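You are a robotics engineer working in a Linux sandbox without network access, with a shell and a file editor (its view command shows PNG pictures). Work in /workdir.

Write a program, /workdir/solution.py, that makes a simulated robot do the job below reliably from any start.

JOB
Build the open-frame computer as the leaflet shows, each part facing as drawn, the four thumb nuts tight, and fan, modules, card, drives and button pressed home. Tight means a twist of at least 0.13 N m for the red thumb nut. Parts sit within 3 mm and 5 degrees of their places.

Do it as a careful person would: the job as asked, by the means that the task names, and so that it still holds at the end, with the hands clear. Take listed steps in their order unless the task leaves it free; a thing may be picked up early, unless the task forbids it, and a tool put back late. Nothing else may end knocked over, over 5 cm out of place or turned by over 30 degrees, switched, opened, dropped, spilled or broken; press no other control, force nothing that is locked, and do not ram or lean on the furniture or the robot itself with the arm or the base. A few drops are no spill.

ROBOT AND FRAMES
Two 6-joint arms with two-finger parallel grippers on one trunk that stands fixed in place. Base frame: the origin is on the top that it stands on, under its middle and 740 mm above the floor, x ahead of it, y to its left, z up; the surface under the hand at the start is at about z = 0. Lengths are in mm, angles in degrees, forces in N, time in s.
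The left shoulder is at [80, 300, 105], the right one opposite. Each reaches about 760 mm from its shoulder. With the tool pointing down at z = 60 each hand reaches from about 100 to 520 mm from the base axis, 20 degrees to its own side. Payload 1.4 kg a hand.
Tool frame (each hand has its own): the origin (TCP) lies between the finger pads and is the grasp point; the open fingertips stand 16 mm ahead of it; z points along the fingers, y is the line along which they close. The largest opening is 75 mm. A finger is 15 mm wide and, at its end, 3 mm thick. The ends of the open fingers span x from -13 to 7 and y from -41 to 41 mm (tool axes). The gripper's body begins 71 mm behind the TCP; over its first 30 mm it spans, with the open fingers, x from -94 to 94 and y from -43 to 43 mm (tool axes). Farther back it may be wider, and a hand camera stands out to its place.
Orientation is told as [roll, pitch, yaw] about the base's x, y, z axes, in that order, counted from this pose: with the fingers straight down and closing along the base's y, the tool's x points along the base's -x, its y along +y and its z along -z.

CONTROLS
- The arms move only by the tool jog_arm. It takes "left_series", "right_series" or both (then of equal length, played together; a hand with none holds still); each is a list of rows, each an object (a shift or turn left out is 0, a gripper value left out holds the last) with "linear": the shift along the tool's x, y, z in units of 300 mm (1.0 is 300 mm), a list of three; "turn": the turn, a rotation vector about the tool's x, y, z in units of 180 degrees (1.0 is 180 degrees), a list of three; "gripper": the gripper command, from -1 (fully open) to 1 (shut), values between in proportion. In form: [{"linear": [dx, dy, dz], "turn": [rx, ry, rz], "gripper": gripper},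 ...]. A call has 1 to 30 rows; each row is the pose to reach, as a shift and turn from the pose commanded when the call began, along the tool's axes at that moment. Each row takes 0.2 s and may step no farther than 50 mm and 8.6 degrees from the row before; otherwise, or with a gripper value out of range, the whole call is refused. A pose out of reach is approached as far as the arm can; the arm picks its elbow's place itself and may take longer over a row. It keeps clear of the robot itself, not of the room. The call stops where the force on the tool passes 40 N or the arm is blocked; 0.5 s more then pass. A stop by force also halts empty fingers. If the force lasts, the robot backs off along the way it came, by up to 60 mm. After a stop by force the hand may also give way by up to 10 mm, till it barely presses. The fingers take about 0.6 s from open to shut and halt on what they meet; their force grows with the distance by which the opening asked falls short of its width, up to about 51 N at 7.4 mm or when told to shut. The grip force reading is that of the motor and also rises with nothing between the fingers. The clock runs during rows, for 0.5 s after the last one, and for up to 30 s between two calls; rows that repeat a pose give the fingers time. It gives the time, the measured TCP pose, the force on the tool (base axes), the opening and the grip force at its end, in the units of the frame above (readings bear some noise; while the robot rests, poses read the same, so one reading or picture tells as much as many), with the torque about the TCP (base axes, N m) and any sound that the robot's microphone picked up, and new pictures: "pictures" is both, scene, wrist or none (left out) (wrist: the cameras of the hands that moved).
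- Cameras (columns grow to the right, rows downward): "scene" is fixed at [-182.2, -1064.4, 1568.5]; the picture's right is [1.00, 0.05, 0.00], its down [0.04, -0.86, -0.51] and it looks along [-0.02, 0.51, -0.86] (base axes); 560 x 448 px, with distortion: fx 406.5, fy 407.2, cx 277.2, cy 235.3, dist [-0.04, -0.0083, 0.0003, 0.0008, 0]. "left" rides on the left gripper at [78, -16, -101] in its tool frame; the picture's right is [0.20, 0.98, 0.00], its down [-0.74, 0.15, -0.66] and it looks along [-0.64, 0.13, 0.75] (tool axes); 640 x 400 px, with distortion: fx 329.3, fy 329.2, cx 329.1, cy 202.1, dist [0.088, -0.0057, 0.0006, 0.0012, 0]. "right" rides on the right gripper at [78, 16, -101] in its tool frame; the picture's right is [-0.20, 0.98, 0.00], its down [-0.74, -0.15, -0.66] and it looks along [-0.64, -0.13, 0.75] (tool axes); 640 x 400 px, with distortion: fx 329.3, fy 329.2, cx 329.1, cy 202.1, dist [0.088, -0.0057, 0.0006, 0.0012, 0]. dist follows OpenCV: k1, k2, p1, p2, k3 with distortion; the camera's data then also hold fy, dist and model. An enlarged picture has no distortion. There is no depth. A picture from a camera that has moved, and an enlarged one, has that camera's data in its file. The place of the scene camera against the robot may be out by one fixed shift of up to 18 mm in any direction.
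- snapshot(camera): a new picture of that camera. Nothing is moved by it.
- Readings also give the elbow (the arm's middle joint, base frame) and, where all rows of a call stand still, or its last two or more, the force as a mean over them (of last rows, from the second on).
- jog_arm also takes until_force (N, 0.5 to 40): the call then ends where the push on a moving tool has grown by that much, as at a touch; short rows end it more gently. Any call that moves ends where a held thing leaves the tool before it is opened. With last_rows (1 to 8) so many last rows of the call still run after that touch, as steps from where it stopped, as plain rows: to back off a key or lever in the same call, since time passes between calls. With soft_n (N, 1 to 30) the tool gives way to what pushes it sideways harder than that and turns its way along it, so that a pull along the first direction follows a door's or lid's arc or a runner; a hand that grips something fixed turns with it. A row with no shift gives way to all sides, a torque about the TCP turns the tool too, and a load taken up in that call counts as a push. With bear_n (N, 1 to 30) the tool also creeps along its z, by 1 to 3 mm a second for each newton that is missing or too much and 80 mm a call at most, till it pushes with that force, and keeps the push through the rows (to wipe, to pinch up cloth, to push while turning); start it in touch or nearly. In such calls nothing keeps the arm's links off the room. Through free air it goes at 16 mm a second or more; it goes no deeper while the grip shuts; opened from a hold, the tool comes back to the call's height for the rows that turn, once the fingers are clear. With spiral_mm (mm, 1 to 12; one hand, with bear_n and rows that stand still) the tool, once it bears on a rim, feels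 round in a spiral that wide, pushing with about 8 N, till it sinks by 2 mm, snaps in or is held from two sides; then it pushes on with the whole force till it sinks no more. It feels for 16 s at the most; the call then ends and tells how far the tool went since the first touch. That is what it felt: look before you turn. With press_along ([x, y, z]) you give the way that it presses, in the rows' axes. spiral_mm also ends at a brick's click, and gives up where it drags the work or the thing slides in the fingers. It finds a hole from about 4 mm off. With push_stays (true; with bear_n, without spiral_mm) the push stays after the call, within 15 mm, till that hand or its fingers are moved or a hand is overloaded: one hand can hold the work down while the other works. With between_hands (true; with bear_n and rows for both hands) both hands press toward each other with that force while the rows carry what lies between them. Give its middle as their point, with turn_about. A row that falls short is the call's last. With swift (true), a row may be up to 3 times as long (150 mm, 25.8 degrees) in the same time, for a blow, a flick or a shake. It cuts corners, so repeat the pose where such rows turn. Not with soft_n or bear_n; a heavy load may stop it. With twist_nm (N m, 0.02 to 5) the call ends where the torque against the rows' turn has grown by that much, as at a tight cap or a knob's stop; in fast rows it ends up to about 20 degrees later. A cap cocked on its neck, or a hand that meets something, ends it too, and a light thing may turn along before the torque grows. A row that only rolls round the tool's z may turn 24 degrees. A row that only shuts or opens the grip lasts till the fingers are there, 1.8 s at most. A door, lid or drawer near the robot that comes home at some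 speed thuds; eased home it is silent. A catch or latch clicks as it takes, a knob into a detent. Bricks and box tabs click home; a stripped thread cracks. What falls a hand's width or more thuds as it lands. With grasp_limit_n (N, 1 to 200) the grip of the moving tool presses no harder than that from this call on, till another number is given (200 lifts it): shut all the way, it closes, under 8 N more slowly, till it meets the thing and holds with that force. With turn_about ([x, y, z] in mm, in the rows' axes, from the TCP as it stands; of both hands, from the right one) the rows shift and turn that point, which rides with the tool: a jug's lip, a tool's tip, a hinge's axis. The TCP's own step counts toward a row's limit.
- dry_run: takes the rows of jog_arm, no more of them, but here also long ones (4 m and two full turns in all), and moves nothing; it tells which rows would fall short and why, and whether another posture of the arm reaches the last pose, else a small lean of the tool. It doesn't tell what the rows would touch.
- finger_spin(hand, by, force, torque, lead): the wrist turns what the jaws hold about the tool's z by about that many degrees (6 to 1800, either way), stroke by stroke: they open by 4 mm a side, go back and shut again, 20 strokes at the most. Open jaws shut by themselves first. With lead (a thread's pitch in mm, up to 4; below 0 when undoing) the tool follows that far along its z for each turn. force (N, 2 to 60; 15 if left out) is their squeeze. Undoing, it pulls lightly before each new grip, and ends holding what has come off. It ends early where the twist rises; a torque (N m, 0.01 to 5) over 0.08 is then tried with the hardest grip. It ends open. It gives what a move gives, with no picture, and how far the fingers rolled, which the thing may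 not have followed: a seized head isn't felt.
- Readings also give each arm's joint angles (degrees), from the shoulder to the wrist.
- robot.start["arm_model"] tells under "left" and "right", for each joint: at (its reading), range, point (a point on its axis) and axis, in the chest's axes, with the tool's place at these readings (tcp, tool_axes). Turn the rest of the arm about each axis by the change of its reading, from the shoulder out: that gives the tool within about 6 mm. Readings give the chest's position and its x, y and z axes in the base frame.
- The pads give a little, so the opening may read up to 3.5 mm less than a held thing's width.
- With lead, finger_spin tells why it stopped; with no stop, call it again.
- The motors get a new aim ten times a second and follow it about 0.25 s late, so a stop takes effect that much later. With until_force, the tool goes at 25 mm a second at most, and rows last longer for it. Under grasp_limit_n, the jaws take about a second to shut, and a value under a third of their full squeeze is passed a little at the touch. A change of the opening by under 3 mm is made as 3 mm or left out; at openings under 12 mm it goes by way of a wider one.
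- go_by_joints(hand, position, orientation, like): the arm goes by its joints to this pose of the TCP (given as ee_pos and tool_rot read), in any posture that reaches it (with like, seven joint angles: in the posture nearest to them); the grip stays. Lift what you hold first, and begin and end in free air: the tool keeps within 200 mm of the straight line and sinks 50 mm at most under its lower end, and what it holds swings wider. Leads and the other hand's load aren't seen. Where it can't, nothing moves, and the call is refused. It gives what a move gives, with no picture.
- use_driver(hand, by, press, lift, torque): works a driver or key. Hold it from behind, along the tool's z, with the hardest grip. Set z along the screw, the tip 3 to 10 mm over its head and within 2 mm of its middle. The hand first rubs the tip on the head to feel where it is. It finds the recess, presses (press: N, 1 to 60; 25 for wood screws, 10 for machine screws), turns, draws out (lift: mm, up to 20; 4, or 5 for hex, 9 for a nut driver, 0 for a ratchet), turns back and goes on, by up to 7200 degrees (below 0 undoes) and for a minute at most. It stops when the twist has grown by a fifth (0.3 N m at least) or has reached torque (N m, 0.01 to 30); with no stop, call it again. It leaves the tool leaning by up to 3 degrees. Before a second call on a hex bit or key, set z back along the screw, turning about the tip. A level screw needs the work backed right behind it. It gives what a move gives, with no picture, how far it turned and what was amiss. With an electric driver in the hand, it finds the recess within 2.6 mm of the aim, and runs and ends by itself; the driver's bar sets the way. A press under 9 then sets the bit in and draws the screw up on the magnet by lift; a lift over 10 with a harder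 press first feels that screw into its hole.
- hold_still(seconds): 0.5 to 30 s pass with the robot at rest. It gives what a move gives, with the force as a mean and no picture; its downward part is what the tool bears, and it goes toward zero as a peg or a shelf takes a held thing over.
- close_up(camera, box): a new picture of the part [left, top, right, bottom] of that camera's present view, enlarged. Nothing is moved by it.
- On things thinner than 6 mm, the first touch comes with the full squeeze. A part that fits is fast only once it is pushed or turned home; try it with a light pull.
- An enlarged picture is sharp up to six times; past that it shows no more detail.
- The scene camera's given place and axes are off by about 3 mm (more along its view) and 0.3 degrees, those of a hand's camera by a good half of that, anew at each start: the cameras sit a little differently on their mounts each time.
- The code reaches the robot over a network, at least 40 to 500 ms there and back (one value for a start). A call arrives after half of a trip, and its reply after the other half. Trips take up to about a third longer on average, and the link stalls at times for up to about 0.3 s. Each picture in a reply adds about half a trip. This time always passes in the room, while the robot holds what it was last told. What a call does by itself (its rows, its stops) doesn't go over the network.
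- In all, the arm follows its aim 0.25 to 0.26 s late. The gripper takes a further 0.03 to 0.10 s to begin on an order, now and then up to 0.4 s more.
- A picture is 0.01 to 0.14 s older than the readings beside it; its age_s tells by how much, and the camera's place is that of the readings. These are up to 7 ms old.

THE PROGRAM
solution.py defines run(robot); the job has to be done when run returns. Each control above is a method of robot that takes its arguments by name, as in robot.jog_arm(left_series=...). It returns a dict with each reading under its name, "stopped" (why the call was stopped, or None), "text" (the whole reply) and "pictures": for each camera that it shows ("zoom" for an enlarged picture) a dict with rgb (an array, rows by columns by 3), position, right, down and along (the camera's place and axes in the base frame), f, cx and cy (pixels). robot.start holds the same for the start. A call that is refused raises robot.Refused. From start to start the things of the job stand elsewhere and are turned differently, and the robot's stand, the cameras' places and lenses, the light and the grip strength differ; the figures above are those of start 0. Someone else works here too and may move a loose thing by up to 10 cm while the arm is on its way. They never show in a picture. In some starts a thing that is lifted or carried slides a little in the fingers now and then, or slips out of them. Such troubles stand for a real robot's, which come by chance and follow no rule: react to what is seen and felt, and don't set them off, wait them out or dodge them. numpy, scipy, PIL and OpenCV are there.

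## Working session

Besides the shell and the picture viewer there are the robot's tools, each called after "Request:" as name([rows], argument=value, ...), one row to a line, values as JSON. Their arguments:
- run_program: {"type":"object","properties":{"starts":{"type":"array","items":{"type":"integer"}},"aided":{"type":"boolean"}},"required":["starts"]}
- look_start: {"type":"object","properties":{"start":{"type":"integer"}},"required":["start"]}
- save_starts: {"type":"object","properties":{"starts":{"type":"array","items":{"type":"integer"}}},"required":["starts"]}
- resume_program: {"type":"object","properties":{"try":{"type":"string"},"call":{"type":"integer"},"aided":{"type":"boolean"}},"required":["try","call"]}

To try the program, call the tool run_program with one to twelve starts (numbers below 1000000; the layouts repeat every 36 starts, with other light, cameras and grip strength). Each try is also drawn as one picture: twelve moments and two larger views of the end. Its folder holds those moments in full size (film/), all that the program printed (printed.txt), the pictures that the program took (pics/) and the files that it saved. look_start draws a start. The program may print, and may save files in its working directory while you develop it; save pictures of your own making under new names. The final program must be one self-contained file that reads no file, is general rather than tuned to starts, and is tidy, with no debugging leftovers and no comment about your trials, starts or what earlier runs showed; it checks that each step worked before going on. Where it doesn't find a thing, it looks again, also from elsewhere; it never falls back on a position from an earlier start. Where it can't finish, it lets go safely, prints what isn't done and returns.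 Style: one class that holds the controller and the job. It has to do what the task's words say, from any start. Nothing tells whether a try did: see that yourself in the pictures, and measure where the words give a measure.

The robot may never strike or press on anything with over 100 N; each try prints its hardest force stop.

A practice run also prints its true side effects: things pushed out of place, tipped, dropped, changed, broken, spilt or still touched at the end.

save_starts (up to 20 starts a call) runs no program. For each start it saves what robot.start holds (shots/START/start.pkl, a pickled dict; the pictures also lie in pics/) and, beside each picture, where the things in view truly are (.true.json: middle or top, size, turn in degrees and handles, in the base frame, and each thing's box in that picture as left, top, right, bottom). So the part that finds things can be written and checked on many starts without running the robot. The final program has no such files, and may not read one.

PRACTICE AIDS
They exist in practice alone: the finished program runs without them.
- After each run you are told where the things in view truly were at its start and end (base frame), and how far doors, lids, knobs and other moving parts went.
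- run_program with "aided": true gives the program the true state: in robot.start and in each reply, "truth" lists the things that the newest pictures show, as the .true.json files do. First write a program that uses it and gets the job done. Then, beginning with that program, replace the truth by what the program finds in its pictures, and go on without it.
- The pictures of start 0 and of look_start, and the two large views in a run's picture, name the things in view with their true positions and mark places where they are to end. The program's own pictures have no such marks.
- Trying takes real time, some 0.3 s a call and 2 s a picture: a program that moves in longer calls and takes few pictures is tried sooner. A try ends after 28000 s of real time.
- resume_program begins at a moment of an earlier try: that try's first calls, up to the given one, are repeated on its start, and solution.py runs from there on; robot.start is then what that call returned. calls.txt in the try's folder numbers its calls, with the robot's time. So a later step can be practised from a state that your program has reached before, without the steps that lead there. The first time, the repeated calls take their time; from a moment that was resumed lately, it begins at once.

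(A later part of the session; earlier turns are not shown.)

```bash
cd /workdir && cat src/e_ctrl.py
```

```text
OFFSET, GIVE, SAG, BASE, TOOL, DRIFT = (slice(k, k + 6) for k in range(0, 36, 6))
DRIFT_COV = spread(.45, .13)
ARM_COV = block_diag(np.diag(np.r_[1.5, 2, 2.5, 3, 2.5, 4, .06, .03, .03, .05, .04, .04, .01, .3, .5, .8, .5, 1] ** 2),
                     spread([8, 6, 4], [.6, 1, .4]), spread(.8, .3), DRIFT_COV)
TILT = dict(module=(3, .3), card=(.3, 2), drive=(.3, 1))


class Builder:
    """The controller and the job."""

    def __init__(self, robot):
        self.robot, self.reply = robot, robot.start
        self.rng = np.random.default_rng(0)
        self.cov, self.paper = np.zeros((0, 0)), np.zeros(CHART.shape[:2])
        self.things, self.current, self.holds, self.snapped, self.last_seen = [], None, [], False, None
        self.arms = [self.make_arm('left', 1), self.make_arm('right', -1)]

    # ------------------------------------------------------------ readings and estimates

    def make_arm(self, name, side):
        arm = Record(name=name, side=side, home=at(60, 300 * side, 105), errors=np.zeros(36), woods=[],
                     held=None, grip=None, parked=False, synced=False, width=OPEN)
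        arm.errors[GIVE] = [-.38, -.07, -.06, -.13, -.15, -.16]
        arm.states = self.add_states(ARM_COV)
        arm.drift = slice(arm.states.stop - 6, arm.states.stop)
        reading = self.reading(arm)
        arm.read = arm.cmd = posture(arm.home, reading)
        arm.lens = self.reply['pictures'][name]
        arm.mount = arm.told_mount = inv(reading) @ camera_pose(arm.lens)
        return arm

    def add_states(self, cov):
        n = len(self.cov)
        self.cov = np.pad(self.cov, (0, len(cov)))
        self.cov[n:, n:] = cov
        return slice(n, n + len(cov))

    def add_thing(self, kind, T, cov):
        thing = Record(kind=kind, shape=SHAPES[kind], T=T, holder=None, placed=kind == 'frame',
                       origin=T, stand=None, shunned=0., merit=0., states=self.add_states(cov))
        self.things.append(thing)
        return thing

    def restart(self, thing, T, cov, holder=None):
        """Gives a thing a new pose, in the room or in a hand, and forgets what was known of it."""
        self.cov[thing.states] = self.cov[:, thing.states] = 0
        self.cov[thing.states, thing.states] = cov
        thing.T, thing.holder = T, holder

    def forget(self, thing):
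        """Gives up the place of a loose thing, and of its twin in the same stand."""
        self.last_seen = self.where(thing)
        self.things = [other for other in self.things if other.kind != thing.kind or other.placed
                       or norm(other.T[:3, 3] - thing.T[:3, 3]) > (1 if PARTS[thing.kind].stands else 60)]

    def allow_sliding(self):
        """Allows for the frame to have slid a little on the table, with all that is on it."""
        A, frame = np.zeros((len(self.cov), 6)), self.all_of('frame')[0]
        for thing in self.things:
            if thing.placed and thing.holder is None:
                A[thing.states] = adjoint(inv(thing.T) @ frame.T)
        self.cov += A @ spread([.6, .6, 0], [0, 0, .2]) @ A.T

    def all_of(self, kind):
        return [thing for thing in self.things if thing.kind == kind]

    def reading(self, arm):
        return at(*self.reply[arm.name + '_ee_pos'], *self.reply[arm.name + '_tool_rot'][::-1]) @ DOWN

    def call(self, control, **arguments):
        try:
            self.reply = getattr(self.robot, control)(**arguments)
        except self.robot.Refused as refusal:
            for arm in self.arms:
                if arm.name + '_series' in arguments or arguments.get('hand') == arm.name:
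                    arm.cmd, arm.synced = arm.read, False
            raise RuntimeError(f'the robot refuses: {refusal}') from None
        self.snapped |= 'snap' in str(self.reply.get('heard'))
        for arm in self.arms:
            arm.width = self.reply[arm.name + '_gripper_width']
            self.note_reading(arm, self.reading(arm))
            if arm.name + '_series' in arguments and (self.reply['stopped'] or 'out of reach' in self.reply['text']):
                arm.cmd, arm.synced = arm.read, False
                self.cov[arm.drift, arm.drift] += 2 * DRIFT_COV
        for arm in self.arms:
            if arm.held is not None and arm.width < .6 * PARTS[arm.held.kind].widths[arm.grip] - 1:
                self.lose(arm)
        return self.reply

    def lose(self, arm):
        thing, arm.held = arm.held, None
        self.restart(thing, self.where(thing), spread(2, 2))
        if not thing.placed:
            self.forget(thing)
        raise RuntimeError('it slipped out of the fingers')

    def note_reading(self, arm, reading):
        """The part of an arm's error that no parameter explains is forgotten as the arm moves on."""
        read = posture(arm.home, reading)
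        keep = np.exp(-np.abs(read - arm.read).sum() / 40)
        self.cov[arm.drift] *= keep
        self.cov[:, arm.drift] *= keep
        self.cov[arm.drift, arm.drift] += (1 - keep ** 2) * DRIFT_COV
        arm.errors[DRIFT] *= keep
        arm.read = read

    def lever(self, arm, q):
        """How hard the hand's weight pulls on each joint."""
        frames = chain(arm.home, q)
        return jacobian(frames, pose(p=apply(frames[6], (-35, 0, -110))))[2] / DEG / 300

    def joints(self, arm):
        x = arm.errors
        return arm.read + x[OFFSET] + x[GIVE] * (arm.cmd - arm.read) + x[SAG] * self.lever(arm, arm.read)

    def frames(self, arm, q):
        frames = chain(nudge(arm.home, arm.errors[BASE]), q)
        frames[..., 6, :, :] = frames[..., 6, :, :] @ nudge(EYE, arm.errors[TOOL] + arm.errors[DRIFT])
        return frames

    def tool(self, arm):
        return self.frames(arm, self.joints(arm))[6]

    def solve(self, arm, tool):
        return posture(nudge(arm.home, arm.errors[BASE]), tool @ inv(nudge(EYE, arm.errors[TOOL] + arm.errors[DRIFT])))

    def where(self, thing):
        return thing.T if thing.holder is None else self.tool(thing.holder) @ thing.T

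    def sensitivity(self, arm, T):
        """How a frame that rides on the arm's tool depends on all the states."""
        H = np.zeros((6, len(self.cov)))
        if arm is not None:
            frames = self.frames(arm, self.joints(arm))
            J, tool = jacobian(frames, T), adjoint(inv(T) @ frames[6])
            H[:, arm.states] = np.c_[J, J * (arm.cmd - arm.read), J * self.lever(arm, arm.read),
                                     adjoint(inv(T) @ arm.home), tool, tool]
        return H

    def correct(self, H, info, pull):
        """The Kalman update for a measurement given by its information matrix and vector."""
        gain = self.cov @ H.T @ inv(np.eye(len(H)) + info @ H @ self.cov @ H.T)
        change = gain @ pull
        self.cov -= gain @ info @ H @ self.cov
        self.cov = (self.cov + self.cov.T) / 2
        for arm in self.arms:
            arm.errors += change[arm.states]
        for thing in self.things:
            thing.T = nudge(thing.T, change[thing.states])

    # ------------------------------------------------------------ looking

    def take(self, arm, point=None, size=60.):
        """A picture from the arm's camera; with a point, an enlarged one that is so many mm wide there."""
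        if point is None:
            picture = self.robot.snapshot(camera=arm.name)['pictures'][arm.name]
        else:
            wide, X = arm.lens, apply(inv(self.camera(arm)), point)
            whole = np.array(wide['rgb'].shape[1::-1])
            half = whole / 2 * np.clip(wide['f'] * size / max(X[2], 1) / whole[0], 1 / 6, 1)
            slope = X[:2] / max(X[2], 1)
            middle = np.clip(wide['f'] * slope * (1 + wide['dist'][0] * slope @ slope) + [wide['cx'], wide['cy']],
                             half, whole - half)
            picture = self.robot.close_up(camera=arm.name, box=np.r_[middle - half, middle + half].tolist())['pictures']['zoom']
        self.note_reading(arm, camera_pose(picture) @ inv(arm.told_mount))
        view = make_view(picture)
        view.arm, view.grippers = arm, [gripper_shape(each.width) for each in self.arms]
        view.up = self.camera(arm)[2, :3]
        return view

    def scene(self, view, without=None):
        """All that is known, in the frame of the view's camera."""
        seen = inv(self.camera(view.arm))
        return ([(gripper, seen @ self.tool(arm)) for gripper, arm in zip(view.grippers, self.arms)]
                + [(thing.shape, seen @ self.where(thing)) for thing in self.things if thing is not without])

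    def camera(self, arm):
        return self.tool(arm) @ arm.mount

    def expect(self, arm, thing):
        """Where the arm's camera should see a thing, and how that depends on all the states."""
        W = self.where(thing)
        H = self.sensitivity(thing.holder, W) - self.sensitivity(arm, W)
        H[:, thing.states] += np.eye(6)
        return inv(self.camera(arm)) @ W, H

    def upset(self, thing=None, arm=None):
        """The covariance, over all states, of a sudden shift of a thing and of a fault in what is known of an arm."""
        cov = np.zeros(self.cov.shape)
        if thing is not None and thing.holder is None:
            cov[thing.states, thing.states] = spread([3, 3, 2], [3, 3, 5]) * min(1, 60 / thing.shape.radius)
        elif thing is not None:
            A = adjoint(inv(thing.T) @ at(z=PAD))
            cov[thing.states, thing.states] = A @ spread([3, .3, 3], [1, 6, 1.5]) @ A.T
        if arm is not None:
            cov[arm.states, arm.states] = .08 * ARM_COV
        return cov

    def learn(self, view, thing, found):
        """Updates all states with a fit."""
        prior, H = self.expect(view.arm, thing)
        eye = apply(inv(found.M), (0, 0, 0))
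        ray = np.r_[eye * (norm(eye) * .2 / view.f + .25) / thing.shape.radius, 0, 0, 0]
        soften = inv(np.eye(6) + found.info @ (spread(.1, 7 / thing.shape.radius) + np.outer(ray, ray)))
        self.correct(H, soften @ found.info, soften @ (found.pull + found.info @ between(prior, found.M)))

    def measure(self, view, thing, upset=None):
        """Fits a thing to a view, and learns from it if the fit is good; a mediocre fit is tried again with the upset
        allowed for. Returns the fit, or None if too little shows."""
        (prior, H), others = self.expect(view.arm, thing), self.scene(view, thing)
        cov = H @ self.cov @ H.T + spread(.2, .1)
        found = fit(view, thing.shape, prior, cov, others, self.rng)
        if found is None or found.count < 20:
            return None
        if upset is not None and found.score < .65:
            shifted = fit(view, thing.shape, prior, cov + H @ upset @ H.T, others, self.rng)
            if shifted is not None and shifted.good and shifted.score > found.score + .08:
                self.cov += upset
                found = shifted
        if found.good:
            self.learn(view, thing, found)
        return found

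    def look(self, arm, things, point=None, size=60., subject=None):
        """Measures things in a new picture and returns the kinds made out. The subject may have shifted.
        In a wide picture the first large thing also puts the arm's calibration to the test."""
        view, seen, untested = self.take(arm, point, size), set(), point is None
        for thing in things:
            upset = self.upset(thing) if thing is subject else self.upset(None, arm) if untested and thing.holder is None else None
            found = self.measure(view, thing, upset)
            untested &= found is None or found.count < 100
            if found is not None and found.good:
                seen.add(thing.kind)
        return seen

    def calibrate_mount(self, arm):
        """Finds where the camera sits from the outline of the open fingers."""
        view = self.take(arm, apply(self.tool(arm), (0, 0, -4)), 115)
        found = fit(view, gripper_shape(arm.width, 1.), inv(arm.mount), spread(2, .1), [], self.rng)
        if found is not None and found.score > .4:
            arm.mount = inv(found.M)
        return found is not None and found.score > .4

    # ------------------------------------------------------------ room to move

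    def slack(self, arm, q):
        """Degrees left to the nearest joint limit."""
        both = np.stack([q, q - arm.errors[OFFSET]])
        return np.nan_to_num(np.minimum(both - LOW, HIGH - both).min((0, -1)), nan=-99)

    def balls(self, arm, q, width, load=None):
        """Balls that fill the arm, its hand and a load (shape, pose in the hand) for each posture, their radii, and
        the gap that is left before that hand meets its upper arm or the wrist passes over the arm's base."""
        q, hand = np.reshape(q, (-1, 6)), hand_balls(width, arm.side)
        if load is not None:
            hand = np.r_[hand, np.insert(apply(load[1], load[0].hull), 3, 0, 1)]
        frames, told = self.frames(arm, q), chain(EYE, q - arm.errors[OFFSET])
        links = np.stack([(frames[:, link] @ np.r_[p, 1.])[:, :3] for link, p, _ in ARM_BALLS], 1)
        X = apply(inv(told[:, 1]) @ told[:, 6], hand[:, :3])
        own = np.minimum((norm(X - np.clip(X, 0, [0, 0, 264])) - hand[:, 3]).min(1) - 52,
                         (inv(told[:, 0]) @ told[:, 4])[:, 0, 3] / 2 - 30)
        return np.concatenate([links, apply(frames[:, 6], hand[:, :3])], 1), np.r_[[r for _, _, r in ARM_BALLS], hand[:, 3]], own

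    def obstacles(self, arm, moved=(), other=None, parked=False):
        """Boxes round all that the arm must not touch. moved: pairs of a thing and another pose for it, or None;
        other: another posture and opening for the other arm."""
        poses = [[at(z=-50), at(-15, 0, 25), at(-15, 0, 450), at(0, 0, 105)]]
        halves = [[(2000, 2000, 50), (50, 50, 25), (60, 60, 400), (30, 260, 30)]]
        for each in self.arms:
            poses.append([each.home @ at(z=-70), each.home @ at(z=-100)])
            halves.append([(38, 38, 35), (38, 102, 12)])
        for thing in self.things:
            T = next((T for one, T in moved if one is thing), None if thing.holder is arm else self.where(thing))
            if T is not None:
                poses.append(T @ thing.shape.box_poses)
                halves.append(thing.shape.box_halves)
        partner = self.partner(arm)
        centres, radii, _ = self.balls(partner, *(other or ((self.parking(partner), 0) if parked else
                                                           (self.joints(partner), partner.width))))
        back = inv(np.concatenate(poses))
        return Record(turns=back[:, :3, :3].transpose(0, 2, 1), shifts=back[:, :3, 3], halves=np.concatenate(halves),
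                      centres=centres[0], radii=radii)

    def partner(self, arm):
        return self.arms[arm is self.arms[0]]

    def clearance(self, arm, q, width, room, load=None, wary=False):
        """The narrowest gap between the arm and the obstacles, up to 30 mm, for each posture. If wary, the thick
        parts of the arm count as thicker still."""
        centres, radii, own = self.balls(arm, q, width, load)
        radii, n = radii + wary * np.clip(.5 * radii - .7, 0, 8), len(ARM_BALLS)
        return np.minimum(2 * own, [min(gap(room, points[2:n], radii[2:n]), gap(room, points[n:], radii[n:])) for points in centres])

    def load(self, arm):
        return None if arm.held is None else (arm.held.shape, arm.held.T)

    def route(self, arm, goal, width, roundabout):
        """Postures that lead to the goal with room to spare, or None."""
        start, room, load = self.joints(arm), self.obstacles(arm), self.load(arm)
        ends = self.frames(arm, np.array([start, goal]))[:, 6, :3, 3]
        tight = self.clearance(arm, [start, goal], width, room, load)

        def free(a, b, margin):
            q = np.linspace(a, b, int(np.abs((b - a) * [8, 8, 6, 4.5, 3.5, 2]).sum() / 14) + 2)
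            away = cdist(self.frames(arm, q)[:, 6, :3, 3], ends)
            need = np.minimum((np.minimum(tight * .7, tight - 1.5) + .25 * away).min(1), margin)
            order = self.rng.permutation(len(q))
            return all((self.clearance(arm, q[k], width, room, load) >= need[k]).all()
                       for k in np.array_split(order, len(q) // 6 + 1))

        def raised(q):
            T = self.frames(arm, q)[6]
            lifted = self.solve(arm, at(z=self.rng.uniform(20, 110)) @ T)
            if self.rng.random() < .5 or self.slack(arm, lifted) < 2:
                lifted = q + self.rng.uniform([-8, -35, -20, -30, -8, -15], [8, 0, 25, 10, 8, 15]) * self.rng.uniform(.2, 1.3)
            return np.clip(lifted, LOW + 8, HIGH - 8)

        for margin in (22, 14, 8):
            if not roundabout and free(start, goal, margin):
                return [goal]
            trees = [[[start]], [[goal]]]
            for attempt in range(70):
                grow, far = trees[attempt % 2], trees[1 - attempt % 2]
                branch = grow[self.rng.integers(len(grow)) if attempt > 12 else 0]
                q = raised(branch[-1] + (far[0][0] - branch[-1]) * self.rng.choice([0, 0, .5 * self.rng.random()]))
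                if free(branch[-1], q, margin):
                    grow.append(branch + [q])
                    for twig in sorted(far, key=lambda twig: norm(twig[-1] - q))[:3]:
                        if free(q, twig[-1], margin):
                            path = grow[-1] + twig[::-1]
                            return (path[::-1] if attempt % 2 else path)[1:]
        return None

    # ------------------------------------------------------------ moving

    def series(self, arm, commands):
        steps = [between(chain(arm.home, arm.cmd)[6], T) for T in chain(arm.home, commands)[:, 6]]
        return {arm.name + '_series': [dict(linear=(s[:3] / 300).tolist(), turn=(s[3:] / np.pi).tolist()) for s in steps]}

    def permits(self, arm, postures):
        """Whether the robot, which keeps well clear of itself, would let the arm go through these postures."""
        knots = [self.joints(arm), *postures]
        path = np.concatenate([np.linspace(a, b, 30 // len(postures) + 1)[1:] for a, b in zip(knots, knots[1:])])
        try:
            return 'would meet' not in self.robot.dry_run(**self.series(arm, [self.command(arm, q, 0) for q in path]))['text']
        except self.robot.Refused:
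            return True

    def drive(self, arm, commands, **options):
        """Sends joint commands as rows. Returns whether all of them ran."""
        arm.parked, dense, last = False, [], arm.cmd
        for q in commands:
            step = between(*chain(arm.home, [last, q])[:, 6])
            rows = max(norm(step[:3]) / 45, norm(step[3:]) / DEG / 7.5) / (3 if options.get('swift') else 1)
            dense += list(np.linspace(last, q, int(rows) + 2)[1:])
            last = q
        for k in range(0, len(dense), 30):
            series, arm.cmd = self.series(arm, dense[k:k + 30]), dense[k:k + 30][-1]
            self.call('jog_arm', **series, **options)
            if arm.cmd is arm.read:
                return False
        return True

    def go_to(self, arm, command):
        """Lets the robot take the arm to a posture, without regard to the room."""
        T = chain(arm.home, command)[6]
        angles = Rotation.from_matrix((T @ DOWN)[:3, :3]).as_euler('xyz', degrees=True)
        arm.cmd = command
        self.call('go_by_joints', hand=arm.name, position=T[:3, 3].tolist(), orientation=angles.tolist())
        arm.synced = True

    def sync(self, arm):
        """Makes the commanded pose known again; only in free air."""
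        try:
            self.go_to(arm, arm.cmd)
        except RuntimeError:
            self.drive(arm, [posture(arm.home, at(20, 0, 20) @ chain(arm.home, arm.cmd)[6])])
            self.go_to(arm, arm.read)

    def set_fingers(self, arm, width, **options):
        value = float(np.clip(1 - 2 * width / OPEN, -1, 1))
        self.call('jog_arm', **{arm.name + '_series': [dict(gripper=value)]}, **options)

    def friction(self, arm, q):
        """How far the command leads each joint when it moves down (first row) and up."""
        return FRICTION + FRICTION_BY_LOAD * np.abs(self.lever(arm, q))

    def burden(self, arm, q):
        """How far the command leads each joint to bear what is held."""
        if arm.held is None:
            return 0
        centre = apply(self.frames(arm, q)[6] @ arm.held.T, arm.held.shape.middle)
        return -PARTS[arm.held.kind].weight * self.thrust(arm, q, centre)

    def thrust(self, arm, q, point, force=(0, 0, -1)):
        """How far the command leads each joint to push with a force at a point of the room."""
        return np.array(force) @ jacobian(self.frames(arm, q), pose(p=point))[:3] / DEG / STIFFNESS

    def command(self, arm, q, direction, extra=0.):
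        """The command that drags each joint up (1) or down (-1) to this posture, or lets it rest there (0)."""
        x, friction = arm.errors, self.friction(arm, q)
        lead = friction.mean(0) + direction * (np.ptp(friction, axis=0) / 2 + extra) + self.burden(arm, q)
        return np.clip(q - x[OFFSET] - x[SAG] * self.lever(arm, q) + (1 - x[GIVE]) * lead, LOW, HIGH)

    def follow(self, arm, postures, speed=28., rest=2):
        """Goes through postures at up to so many mm a row, slowly at both ends."""
        knots = np.array([self.joints(arm)] + list(postures))
        fine = np.concatenate([np.linspace(a, b, 12, endpoint=False) for a, b in zip(knots, knots[1:])] + [knots[-1:]])
        tools = chain(arm.home, fine)[:, 6]
        strides = np.maximum(norm(np.diff(tools[:, :3, 3], axis=0)), 3.5 * norm(np.diff(tools[:, :3, :3], axis=0).reshape(-1, 9)) / DEG)
        along, marks = np.r_[0, np.cumsum(strides + 1e-6)], [0.]
        while marks[-1] < along[-1]:
            marks.append(marks[-1] + min(speed, 6 + .7 * marks[-1], 2.5 + .4 * (along[-1] - marks[-1])))
        path = np.stack([np.interp(marks[1:], along, column) for column in fine.T], 1)
        q, direction, commands = knots[0], np.zeros(6), []
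        for goal in path:
            going = np.abs(goal - q) > .08
            q, direction = np.where(going, goal, q), np.where(going, np.sign(goal - q), direction)
            commands.append(self.command(arm, q, direction))
        return self.drive(arm, commands + commands[-1:] * rest + [self.command(arm, q, 0)] * (rest > 0))

    def slide(self, arm, goal, speed=8., rest=2):
        """Takes the tool straight to a pose."""
        T = self.tool(arm)
        step = between(T, goal)
        q = self.solve(arm, np.array([nudge(T, step * u) for u in np.linspace(0, 1, int(norm(step[:3]) / 8) + 2)[1:]]))
        q = q[np.cumprod(self.slack(arm, q) > -3) > 0]
        return len(q) > 0 and self.follow(arm, q, speed, rest)

    def travel(self, arm, goal, width=None, beyond=()):
        """Takes the arm to a posture by a free way, provided that it can go on from there to the postures beyond."""
        self.sync(arm)
        for attempt in range(4):
            path = self.route(arm, goal, max(arm.width, width or 0), attempt > 0)
            if path is None:
                break
            if self.permits(arm, [*path, *beyond]):
                return self.follow(arm, path)
        return False

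    def settle(self, arm, T, goal, allowed, dip=False, tries=6):
        """Small moves of the surest joints till the frame T on the tool is at the goal, to within what is allowed
        along and about its axes (mm, degrees); with dip, till a dip would take it there. Returns the moves made."""
        allowed, extra = np.array(allowed) * [1, 1, 1, DEG, DEG, DEG], np.zeros(6)
        subsets = np.array(list(itertools.product((0, 1), repeat=6)))
        for attempt in range(tries):
            q = self.joints(arm)
            frames = self.frames(arm, q)
            error, J = between(frames[6] @ T, goal) / allowed, jacobian(frames, frames[6] @ T) / allowed[:, None]
            if dip:
                error, J = error - J[:, 1] * error[2] / J[2, 1], J - np.outer(J[:, 1], J[2] / J[2, 1])
            J = J * subsets[:, None]
            moves = np.linalg.solve(J.transpose(0, 2, 1) @ J + .1 * np.eye(6), (error @ J)[..., None])
            costs = (((J @ moves)[..., 0] - error) ** 2).sum(1) + ((J * SCATTER) ** 2).sum((1, 2)) * .4
            if np.abs(error).max() < 1 or costs.argmin() == 0:
                return attempt
            move = moves[costs.argmin(), :, 0]
            direction = np.sign(move) * (np.abs(move) > .02)
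            if not self.drive(arm, [self.command(arm, q + move, direction, extra)] * 3 + [self.command(arm, q + move, 0)]):
                break
            if norm(self.reply[arm.name + '_force']) > 12:
                break
            extra = np.clip(extra + .5 * direction * (q + move - self.joints(arm)), -.2, .6)
        return tries

    def dip(self, arm, T, depth):
        """Lowers the frame T on the tool by the shoulder alone, which keeps it from straying."""
        q, shoulder = self.joints(arm), np.eye(6)[1]
        frames = self.frames(arm, q)
        angle = -depth / jacobian(frames, frames[6] @ T)[2, 1]
        steps = np.r_[np.linspace(0, angle, int(abs(depth) / 2.5) + 2), angle]
        return self.drive(arm, [self.command(arm, q + step * shoulder, shoulder * np.sign(angle)) for step in steps])

    def insight(self, arm, tool, thing):
        """The information about a held thing that a close view would give with the arm's tool at this pose."""
        camera, holder = tool @ arm.mount, thing.holder
        M = inv(camera) @ self.where(thing)
        f = np.clip(320 * M[2, 3] / (thing.shape.radius + 15), 330, 1950)
        view = Record(f=f, centre=[320, 200] - f * M[:2, 3] / max(M[2, 3], 1), up=camera[2, :3],
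                      valid=np.pad(np.ones((400, 640), bool), 1))
        others = [(gripper_shape(arm.width), tool), (gripper_shape(holder.width), self.tool(holder))]
        others += [(one.shape, one.T) for one in self.things if one.placed]
        e = visible_edges(view, thing.shape, M, [(model, inv(camera) @ T) for model, T in others], 100)
        return weighted_slopes(view, e, e.weight / 2) @ e.J

    def vantages(self, arm, point):
        """Random postures in which the camera has a point in view beside the fingers, its distances and lines of sight."""
        bearing = np.arctan2(*(point - arm.home[:3, 3])[1::-1]) / DEG
        q = self.rng.uniform([bearing - 60, -50, -40, -70, -60, -100], [bearing + 60, 50, 60, 75, 60, 100], (12000, 6))
        cameras = self.frames(arm, q)[:, 6] @ arm.mount
        distance = norm(point - cameras[:, :3, 3])
        sight = (point - cameras[:, :3, 3]) / distance[:, None]
        x, y, z = np.einsum('ni,nij->jn', sight, cameras[:, :3, :3])
        usable = (self.slack(arm, q) > 6) & (np.abs(x) < .5) & (z > 0) & (y > -.42) & (y < .6 * np.abs(x) - .25) & (sight[:, 2] < -.22)
        return q[usable], distance[usable], sight[usable]

    def watch(self, arm, point, thing, allowed):
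        """Puts the arm's camera where it best sees what the other arm holds over a point, if it can."""
        other, room = self.partner(arm), self.obstacles(arm, [(thing, None)])
        q, distance, sight = self.vantages(arm, point)
        tools, first = self.frames(arm, q)[:, 6], point - self.camera(other)[:3, 3]
        usable = (norm(tools[:, :2, 3] - point[:2]) > 170) & (tools[:, 2, 3] > 70)
        costs = distance / 150 + sight[:, 2] ** 2 + norm(q - self.joints(arm)) / 300
        aslant = 3 * (sight @ first / norm(first)) ** 2 + 2 * (sight[:, :2] @ first[:2] / norm(first[:2])) ** 2
        known, options = self.insight(other, self.tool(other), thing) + inv(spread(3, 3)), []
        for k in sorted(np.flatnonzero(usable), key=lambda k: costs[k] + aslant[k]):
            if len(options) < 16 and self.clearance(arm, q[k], arm.width, room)[0] > 28:
                line = point - sight[k] * np.geomspace(7, distance[k], 50)[:, None]
                hidden = np.clip(3 - gap(room, line, .08 * norm(line - point)), 0, 8)
                doubt = np.sqrt(np.diag(inv(known + self.insight(arm, tools[k], thing))) / np.diag(allowed))
                options.append((costs[k] + aslant[k] / 3 + hidden / 2 + 2 * norm(doubt), k))
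        return any(self.travel(arm, q[k]) for _, k in sorted(options)[:2])

    def parking(self, arm):
        return np.array([45. * arm.side, -14, 0, 80, 0, 0])

    def park(self, arm):
        if not arm.parked:
            if not self.travel(arm, self.parking(arm)) and self.tool(arm)[2, 3] > 170:
                self.go_to(arm, self.parking(arm))
            arm.parked = norm(self.joints(arm) - self.parking(arm)) < 20
        if arm.held is None and arm.width > 3:
            self.set_fingers(arm, 0)
```

```bash
cd /workdir && cat src/d_parts.py src/g_plan.py src/i_nuts.py src/j_job.py src/z_dev.py
```

```text
# ---------------------------------------------------------------- how each part is handled

PAD = 9.
BACK = 40.
NUT_OPENING = 29.
LONGEST_STROKE = 204
PITCH = .7
TIGHT = .28
ANY_YAW = range(0, 360, 15)
SQUARE = range(0, 360, 90)
LEANS = range(-60, 61, 10)


def grips(width, yaws, spots, leans, cost=0.):
    """Tool poses in a part's frame that put the pads on these spots and close across the part's y turned by each yaw."""
    return [(at(x, y, z + 4 * np.sin(lean * DEG) ** 2, yaw, lean) @ DOWN @ at(z=-PAD), width, cost + np.hypot(x, y) / 20)
            for yaw in yaws for x, y, z in spots for lean in leans]


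def slab_grips(width, yaw, along, heights):
    """Grips on the faces of an upright slab, from above, from its ends and from below."""
    spots = [(u, heights[-1], range(-70, 71, 10)) for u in along] + [(u, heights[0], range(140, 221, 20)) for u in along[::2]]
    spots += [(u, z, np.sign(u) * np.arange(30, 131, 20)) for u in (along[0], along[-1]) for z in heights[1:-1]]
    return [(at(yaw=yaw) @ at(u, 0, z, 0, lean) @ at(yaw=flip) @ DOWN @ at(z=-PAD), width, abs(u) / 20)
            for u, z, leans in spots for lean in leans for flip in (0, 180)]


def part(all_grips, turns, play, rise, mouth, rest=0., push=4., weight=0., stands=True):
    """turns: the yaws that look alike; play: room beside each finger; rise: the lift that frees it; mouth and rest: its
    height over its seat when it starts to go in and when it lies there loose; push: the force that seats it;
    stands: whether it can be put down on the table."""
    tools, widths, costs = map(np.array, zip(*all_grips))
    return Record(grips=tools, widths=widths, costs=costs, turns=np.array([at(yaw=yaw) for yaw in turns]),
                  round=len(turns) > 4, play=play, rise=rise, mouth=mouth, rest=rest, push=push, snaps=push > 20,
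                  weight=weight, stands=stands)


PARTS = dict(
    spacer=part(grips(13, ANY_YAW, [(0, 0, 11)], LEANS), ANY_YAW, 8, STUD, STUD),
    board=part(grips(43, (0, 180), [(2, 63.8, 12)], range(-30, 31, 10), -3), [0], 6, 20, STUD - 16, weight=3, stands=False),
    nut=part(grips(18, ANY_YAW, [(0, 0, 14.5)], LEANS), ANY_YAW, 8, 13, 12.4, 5),
    chip=part(grips(32.2, SQUARE, [(0, 0, 8.5)], range(-25, 26, 5)), [0], 8, 10, 2.7, push=2, stands=False),
    sink=part(grips(56, (0, 180), [(0, 0, 22)], LEANS) + grips(55, (90, 270), [(0, 0, 23)], LEANS, .5), (0, 180), 8, 15, 15,
              weight=1.5),
    fan=part(grips(56, SQUARE, [(0, 0, 10)], LEANS), SQUARE, 8, 12, 5.4, 1.5, 26, .4),
    module=part(slab_grips(6.6, 0, range(-54, 55, 18), (17, 22, 26)), [0], 7, 14, 7.2, 4.8, 30, .3, False),
    card=part(slab_grips(18, 90, range(-54, 55, 18), (26, 42, 58)), [0], 9, 18, 10, 5.4, 30, 2.2, False),
    button=part(grips(27, ANY_YAW, [(0, 0, 21.5)], LEANS), ANY_YAW, 8, 14, 13.2, 1.2, 28),
    drive=part(slab_grips(6.8, 90, range(-24, 25, 12), (18, 40, 64, 88)), [0], 7, 26, 24, 5, 30, .7, False),
)

STEPS = ([('spacer', 'frame', at(BOARD_X + x, y)) for x, y in HOLES] + [('board', 'frame', at(BOARD_X, 0, 17.6))]
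         + [('nut', 'board', at(*hole)) for hole in HOLES[:2]]
         + [('chip', 'board', at(*SOCKET, 3)), ('sink', 'board', at(*SOCKET, 7.4))]
         + [('nut', 'board', at(*post, 13.7)) for post in POSTS] + [('fan', 'sink', at(z=29.6))]
         + [('module', 'board', at(*slot)) for slot in SLOTS] + [('card', 'board', at(*CARD_SLOT))]
         + [('button', 'frame', at(*RING, 3))] + [('drive', 'frame', at(*bay)) for bay in BAYS[::-1]])
KIT = Counter(['frame'] + [kind for kind, _, _ in STEPS])


def need(condition, trouble):
    if not condition:
        raise RuntimeError(trouble)


def cheapest(costs, extra, patience=400):
    """The index and the whole cost of the best entry, working out the dear extra cost only where it matters."""
    best = np.unravel_index(0, costs.shape), np.inf
    for flat in np.argsort(costs, None)[:patience]:
        k = np.unravel_index(flat, costs.shape)
        if costs[k] + .3 >= best[1]:
            break
        best = min(best, (k, costs[k] + extra(*k)), key=lambda entry: entry[1])
    return best


def gap(room, centres, radii):
    """The narrowest gap between balls and the boxes and balls of a room, up to 30 mm."""
    least, middle = min(30, (cdist(centres, room.centres) - radii[:, None] - room.radii).min()), centres.mean(0)
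    near = (norm(np.maximum(np.abs(middle @ room.turns + room.shifts) - room.halves, 0))
            < (norm(centres - middle) + radii).max() + least)
    outside = np.abs(centres @ room.turns[near] + room.shifts[near, None]) - room.halves[near, None]
    return (norm(np.maximum(outside, 0)) + np.minimum(outside.max(-1), 0) - radii).min(initial=least)


@functools.cache
def hand_gaps(kind):
    """The gap between the hands when the left holds a part with one grip (rows) and the right with another."""
    part, hands = PARTS[kind], []
    for side in (1, -1):
        balls = hand_balls(part.widths[0], side)
        balls = balls[(balls[:, 3] > 13) | ((balls[:, 1] > 0) & np.isin(balls[:, 2], (14.5, -3, -21, -49)))]
        hands.append(apply(part.grips, balls[:, :3]))
    radii, (left, right) = balls[:, 3] + np.clip(-balls[:, 2] / 8, 0, 12), hands
    return np.array([(cdist(right.reshape(-1, 3), hand).reshape(len(right), len(radii), -1) - radii - radii[:, None]).min((1, 2))
                     for hand in left])

    # ------------------------------------------------------------ choosing grips and ways

    def reach_cost(self, arm, tools, lift):
        """How hard it is to reach tool poses, back off from them and lift from them."""
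        stops = np.stack([tools, tools @ at(z=-BACK), at(z=lift) @ tools])
        slack = self.slack(arm, self.solve(arm, stops)).min(0)
        return np.where(slack > 2.5, 3 * np.exp(-np.maximum(slack, 0) / 7), np.inf)

    def crowding(self, arm, tool, width, room):
        """What it costs to work this close to other things."""
        q = self.solve(arm, np.array([tool, tool @ at(z=-BACK / 2), tool @ at(z=-BACK)]))
        least = self.clearance(arm, q, width, room, wary=True).min()
        if least > 0:
            return 3 * np.exp(-least / 2)
        return 3 - least if least > -8 and self.clearance(arm, q, width, room).min() > 0 else np.inf

    def opening(self, thing, width, putting=False):
        return np.minimum(width + 2 * (3.5 if putting else PARTS[thing.kind].play), OPEN)

    def all_grips(self, thing):
        """The grips on a thing, the one with which it is held as it has come to be."""
        tools = PARTS[thing.kind].grips.copy()
        if thing.holder is not None:
            tools[thing.holder.grip] = inv(thing.T)
        return tools

    def station(self, thing, T, putting):
        """The costs of taking a thing from T, or putting it there, for each arm (rows) and grip, and a function that
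        tells for one of them what crowding adds and which way round the thing is best put."""
        part, rooms = PARTS[thing.kind], [self.obstacles(arm, [(thing, T)], parked=True) for arm in self.arms]
        tools = T @ (part.turns if putting else EYE[None]) @ self.all_grips(thing)[:, None]
        costs = np.array([self.reach_cost(arm, tools, part.mouth + 18 if putting else part.rise + 5) for arm in self.arms])
        costs += (part.costs / 2 + 5 * (1 + tools[:, 0, 2, 2]))[:, None]

        @functools.cache
        def crowded(side, k):
            width = self.opening(thing, part.widths[k], putting)
            (turn,), cost = cheapest(costs[side, k], lambda turn: self.crowding(self.arms[side], at(z=2) @ tools[k, turn],
                                                                                width, rooms[side]))
            return np.inf if cost == np.inf else cost - costs[side, k].min(), part.turns[turn]

        return costs.min(2) + thing.shunned, crowded

    def outset(self, thing):
        """As station, for a thing where it is now."""
        if thing.holder is None:
            return self.station(thing, thing.T, False)
        costs = np.full((2, len(PARTS[thing.kind].grips)), np.inf)
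        costs[int(thing.holder.side < 0), thing.holder.grip] = 0
        return costs, lambda side, k: (0, EYE)

    def carriage(self, taking, putting):
        """The best arm and grip for two stations, and its cost."""
        def extra(side, k):
            cost = taking[1](side, k)[0]
            return cost + putting[1](side, k)[0] if cost < np.inf else cost

        (side, k), cost = cheapest(taking[0] + putting[0], extra)
        return Record(cost=cost, holds=[(self.arms[side], k)], spot=None)

    def relay(self, thing, taking, putting):
        """The best way to a spot on the table from which the thing can be taken on with another grip or arm."""
        part, room = PARTS[thing.kind], self.obstacles(self.arms[0], [(thing, None)], parked=True)
        spots = [at(x, y, 0, yaw) for x, y, yaw in self.rng.uniform([120, -450, 0], [450, 450, 360], (500, 3))]
        free = np.array([gap(room, T[None, :3, 3] + [0, 0, 90], np.array([60.])) > 0 and
                         gap(room, apply(at(z=31) @ T, thing.shape.hull), np.zeros(len(thing.shape.hull))) >= 30 for T in spots])
        spots = np.array(spots)[free][:200]
        tools = spots[:, None] @ self.all_grips(thing)
        there = np.stack([self.reach_cost(arm, tools, 25) + 5 * (1 + tools[..., 2, 2]) for arm in self.arms], 1)
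        alike = cdist((part.turns[:, None] @ part.grips).reshape(-1, 16), part.grips.reshape(-1, 16)).argmin(1)
        first = taking[0][:, alike.reshape(len(part.turns), -1)].min(1)
        ways = {}

        def extra(s):
            ways[s] = self.carriage(taking, self.station(thing, spots[s], True))
            return ways[s].cost + self.carriage(self.station(thing, spots[s], False), putting).cost - costs[s]

        costs = (there + first).min((1, 2)) + (there + putting[0]).min((1, 2))
        (s,), cost = cheapest(costs, extra, 8)
        return Record(cost=cost + 4, holds=ways[s].holds if cost < np.inf else [], spot=spots[s])

    def meeting(self, thing, left, right):
        """The best pose in the air at which both arms can hold a thing with these grips, and its cost."""
        part, grips, count = PARTS[thing.kind], self.all_grips(thing)[[left, right]], 5000
        poses = np.tile(EYE, (count, 1, 1))
        poses[:, :3, :3] = Rotation.random(count, self.rng).as_matrix()
        poses[:, :3, 3] = self.rng.uniform([220, -90, 190], [440, 90, 340], (count, 3)) - poses[:, :3, :3] @ thing.shape.middle
        costs = sum(self.reach_cost(arm, poses @ grip, 0) for arm, grip in zip(self.arms, grips))
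        width = self.opening(thing, part.widths[left])

        def extra(k):
            q = [self.solve(arm, poses[k] @ grip) for arm, grip in zip(self.arms, grips)]
            rooms = [self.obstacles(arm, [(thing, poses[k])], other=(q[1 - side], width)) for side, arm in enumerate(self.arms)]
            return sum(self.crowding(arm, poses[k] @ grip, width, room) for arm, grip, room in zip(self.arms, grips, rooms))

        (k,), cost = cheapest(costs, extra, 6)
        return poses[k], cost

    def passage(self, thing, taking, putting):
        """The best chain of hands and grips that pass a thing on in the air."""
        part, gaps = PARTS[thing.kind], hand_gaps(thing.kind)
        passing = np.where(gaps > 2, 4 + 5 * np.exp(-np.maximum(gaps, 0) / 12) + (part.costs + part.costs[:, None]) / 4, np.inf)
        first, last, known = taking[0].copy(), putting[0].copy(), set()
        for _ in range(300):
            layers = [first]
            for _ in range(3):
                layers.append(np.array([(passing + layers[-1][1]).min(1), (passing.T + layers[-1][0]).min(1)]))
            totals = np.array(layers[1:]) + last
            count, side, k = np.unravel_index(totals.argmin(), totals.shape)
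            if totals.min() == np.inf:
                break
            holds = [(side, k)]
            for layer in layers[count::-1]:
                side, k = 1 - side, ((passing.T if side else passing)[k] + layer[1 - side]).argmin()
                holds.insert(0, (side, k))
            pairs = [(a[1], b[1]) if a[0] == 0 else (b[1], a[1]) for a, b in zip(holds, holds[1:])]
            checks = [(first, holds[0], lambda *hold: taking[1](*hold)), (last, holds[-1], lambda *hold: putting[1](*hold))]
            checks += [(passing, pair, lambda *pair: self.meeting(thing, *pair)[::-1]) for pair in pairs]
            checks = [(costs, index, check) for costs, index, check in checks if (id(costs), index) not in known]
            if not checks:
                return Record(cost=totals.min(), holds=[(self.arms[side], k) for side, k in holds], spot=None)
            costs, index, check = checks[0]
            known.add((id(costs), index))
            extra = check(*index)[0]
            costs[index] += max(extra - 1.5, 0) if costs is passing else extra
        return Record(cost=np.inf)

    def best_way(self, things, goal):
        """Which of these things to take to the goal, and how."""
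        stations = [(thing, self.outset(thing), self.station(thing, goal, True)) for thing in things]
        ways = [(self.carriage(taking, putting), thing) for thing, taking, putting in stations]
        if min(way.cost for way, _ in ways) > (9 if PARTS[things[0].kind].stands else 14):
            detour = self.relay if PARTS[things[0].kind].stands else self.passage
            ways += [(detour(*station), station[0]) for station in stations]
        return min(ways, key=lambda way: way[0].cost)

    # ------------------------------------------------------------ turning nuts

    def stroke(self, arm, nut, seat):
        """The best way for an arm to turn a nut on its seat: its worth, and the tool poses of a stroke in the seat's frame."""
        room, best = self.obstacles(arm, [(nut, None)], parked=True), (0, None)
        for lean in (0, 10, -10, 20, -20, 30, -30, 40, -40):
            if best[0] < LONGEST_STROKE - abs(lean):
                tools = np.array([T for T, _, _ in grips(18, range(720, 0, -6), [(0, 0, 14.5)], [lean])])
                q = self.solve(arm, seat @ tools[:60])
                free = np.minimum(self.slack(arm, q), self.slack(arm, self.solve(arm, at(z=25) @ seat @ tools[:60]))) > 4
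                free[free] = self.clearance(arm, q[free], NUT_OPENING, room, wary=True) > .5
                for usable, run in itertools.groupby(range(120), lambda k: free[k % 60]):
                    run = list(run)
                    spare = max(len(run) - LONGEST_STROKE // 6, 0) // 2
                    run = run[spare:len(run) - spare]
                    if usable and 6 * len(run) - abs(lean) > best[0]:
                        best = 6 * len(run) - abs(lean), tools[run]
        return best

    def sweep(self, arm, tools, push=0., **options):
        """Takes the tool through poses, one a row, pushing down."""
        q = self.solve(arm, tools)
        directions = np.clip(np.diff(q, axis=0, prepend=[self.joints(arm)]) / .1, -1, 1)
        commands = [self.command(arm, goal, direction) + push * self.thrust(arm, goal, T[:3, 3])
                    for goal, direction, T in zip(q, directions, tools)]
        return self.drive(arm, np.clip(commands + commands[-1:], LOW, HIGH), swift=True, **options)

    def tighten(self, nut, host, seat):
        """Turns a nut down, stroke by stroke, till it is tight."""
        ways = [(self.stroke(arm, nut, self.where(host) @ seat), arm) for arm in self.arms]
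        (worth, tools), arm = max(ways, key=lambda way: way[0][0])
        need(worth > 20, 'there is no room to turn it')

        def height():
            return between(self.where(host) @ seat, nut.T)[2]

        def axis():
            return self.where(host) @ seat @ at(z=max(height(), 0))

        def check():
            self.cov[nut.states, nut.states] += spread([.1, .1, 1], .1)
            self.look(arm, self.hosts() + [nut], axis()[:3, 3], 80, nut)
            self.note('turned', arm)

        def twist():
            self.sweep(arm, axis() @ tools[:1])
            self.set_fingers(arm, 0, grasp_limit_n=38)
            done = 1
            for done in range(2, 12 * (height() < 1.7)):
                if done >= len(tools) or not self.sweep(arm, axis() @ tools[done - 1:done], 2):
                    break
                if self.reply[arm.name + '_ft_torque'][2] > TIGHT:
                    return True
            self.sweep(arm, axis() @ tools[done - 1:][::-2][::-1], 2)
            nut.T = nut.T @ at(z=-PITCH * (len(tools) - 1) / 60)
            return False

        self.park(self.partner(arm))
        arm.synced = False
        for count in range(int(5400 / worth)):
            if arm.synced:
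                self.sweep(arm, axis() @ tools[::2][::-1])
            else:
                need(self.travel(arm, self.solve(arm, at(z=25) @ axis() @ tools[0]), NUT_OPENING), 'no way to it')
                self.set_fingers(arm, NUT_OPENING)
                check()
                self.slide(arm, axis() @ tools[0], 5)
            if count % 3 == 0:
                check()
            tight = twist()
            self.set_fingers(arm, NUT_OPENING, grasp_limit_n=200)
            if tight or not arm.synced:
                check()
                self.withdraw(arm, 25)
            if tight:
                return
        self.withdraw(arm, 25)
        raise RuntimeError('it does not get tight')


    # ------------------------------------------------------------ the job

    def secure(self, thing, host, seat):
        """Makes a thing fast that has been put into its seat, and checks that it sits right."""
        part = PARTS[thing.kind]

        def sits():
            step = self.offset(thing, host, seat)
            rise = step[2] - part.rest + (thing.kind == 'chip') * 19 * norm(step[3:5])
            return norm(step[:2]) < 3 and rise < 2 and norm(step[3:5]) < (9 if part.round or part.snaps else 4) * DEG

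        thing.placed = self.snapped or sits()
        for _ in range(2):
            arm = None if thing.placed else self.overlook(thing.T[:3, 3], 150)
            if arm is not None:
                turn = at(yaw=self.offset(thing, host, seat)[5] / -DEG)
                self.look(arm, self.hosts())
                self.restart(thing, pose(level(thing.T @ turn)[:3, :3], apply(host.T @ seat, (0, 0, part.rest))), spread(1, 1.5))
                thing.placed = self.inspect(arm, thing, 30, self.hosts()) and sits()
        need(thing.placed, 'it does not sit right')
        if thing.kind == 'nut':
            self.tighten(thing, host, seat)
        elif part.snaps and not self.snapped:
            self.press_home(thing)
            thing.placed = self.snapped
            need(self.snapped, 'it does not snap in')

    def recover(self):
        """Frees the hands after a mishap, and sets the planner against the grips that led to it."""
        for arm, k in self.holds:
            grips = PARTS[self.current.kind].grips
            alike = np.exp(-norm(grips[:, :3, 3] - grips[k, :3, 3]) / 20 - norm((grips - grips[k])[:, :3, :3].reshape(-1, 9)))
            self.current.shunned = self.current.shunned + 2 * np.outer([arm.side > 0, arm.side < 0], alike)
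        self.holds = []
        for arm in self.arms:
            self.cov += self.upset(None, arm) / 2
            if arm.held is not None and arm.held.placed:
                self.release(arm)
            elif arm.held is None and not arm.parked:
                self.set_fingers(arm, arm.width + 4 * (arm.width > 3), grasp_limit_n=200)
                self.withdraw(arm, 25)

    def install(self, kind, host_kind, seat):
        """One step of the leaflet, begun anew whenever something goes wrong. Returns what is amiss, or None."""
        self.current, self.holds, amiss = None, [], None
        for attempt in range(12):
            try:
                if amiss is not None:
                    self.recover()
                self.search([kind, host_kind])
                self.allow_sliding()
                host, loose = self.all_of(host_kind), [thing for thing in self.all_of(kind) if not thing.placed]
                if self.current is None or not self.current.placed:
                    need(host and loose, 'it cannot be found')
                    held = [thing for thing in loose if thing.holder is not None]
                    self.insert(self.bring(held or loose, host[0].T @ seat), host[0], seat)
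                self.secure(self.current, host[0], seat)
                return None
            except RuntimeError as trouble:
                amiss = str(trouble)
                print(f'{kind}: {amiss}')
        return amiss

    def finish(self):
        """Puts back what a hand still holds and takes the hands clear."""
        for arm in self.arms:
            for attempt in range(3):
                try:
                    if arm.held is not None and arm.held.placed:
                        self.release(arm)
                    elif arm.held is not None:
                        self.put_down(arm.held, arm.held.origin)
                    self.park(arm)
                except RuntimeError as trouble:
                    print(f'{arm.name} hand: {trouble}')

    def build(self):
        self.begin()
        for number, (kind, host_kind, seat) in enumerate(STEPS):
            amiss = self.install(kind, host_kind, seat)
            if amiss is not None:
                print(f'Stopped at the {kind}: {amiss}. Not done:', ', '.join(step[0] for step in STEPS[number:]))
                break
        else:
            print('The computer is built.')
        self.finish()
    def note(self, *a):
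        pass
```

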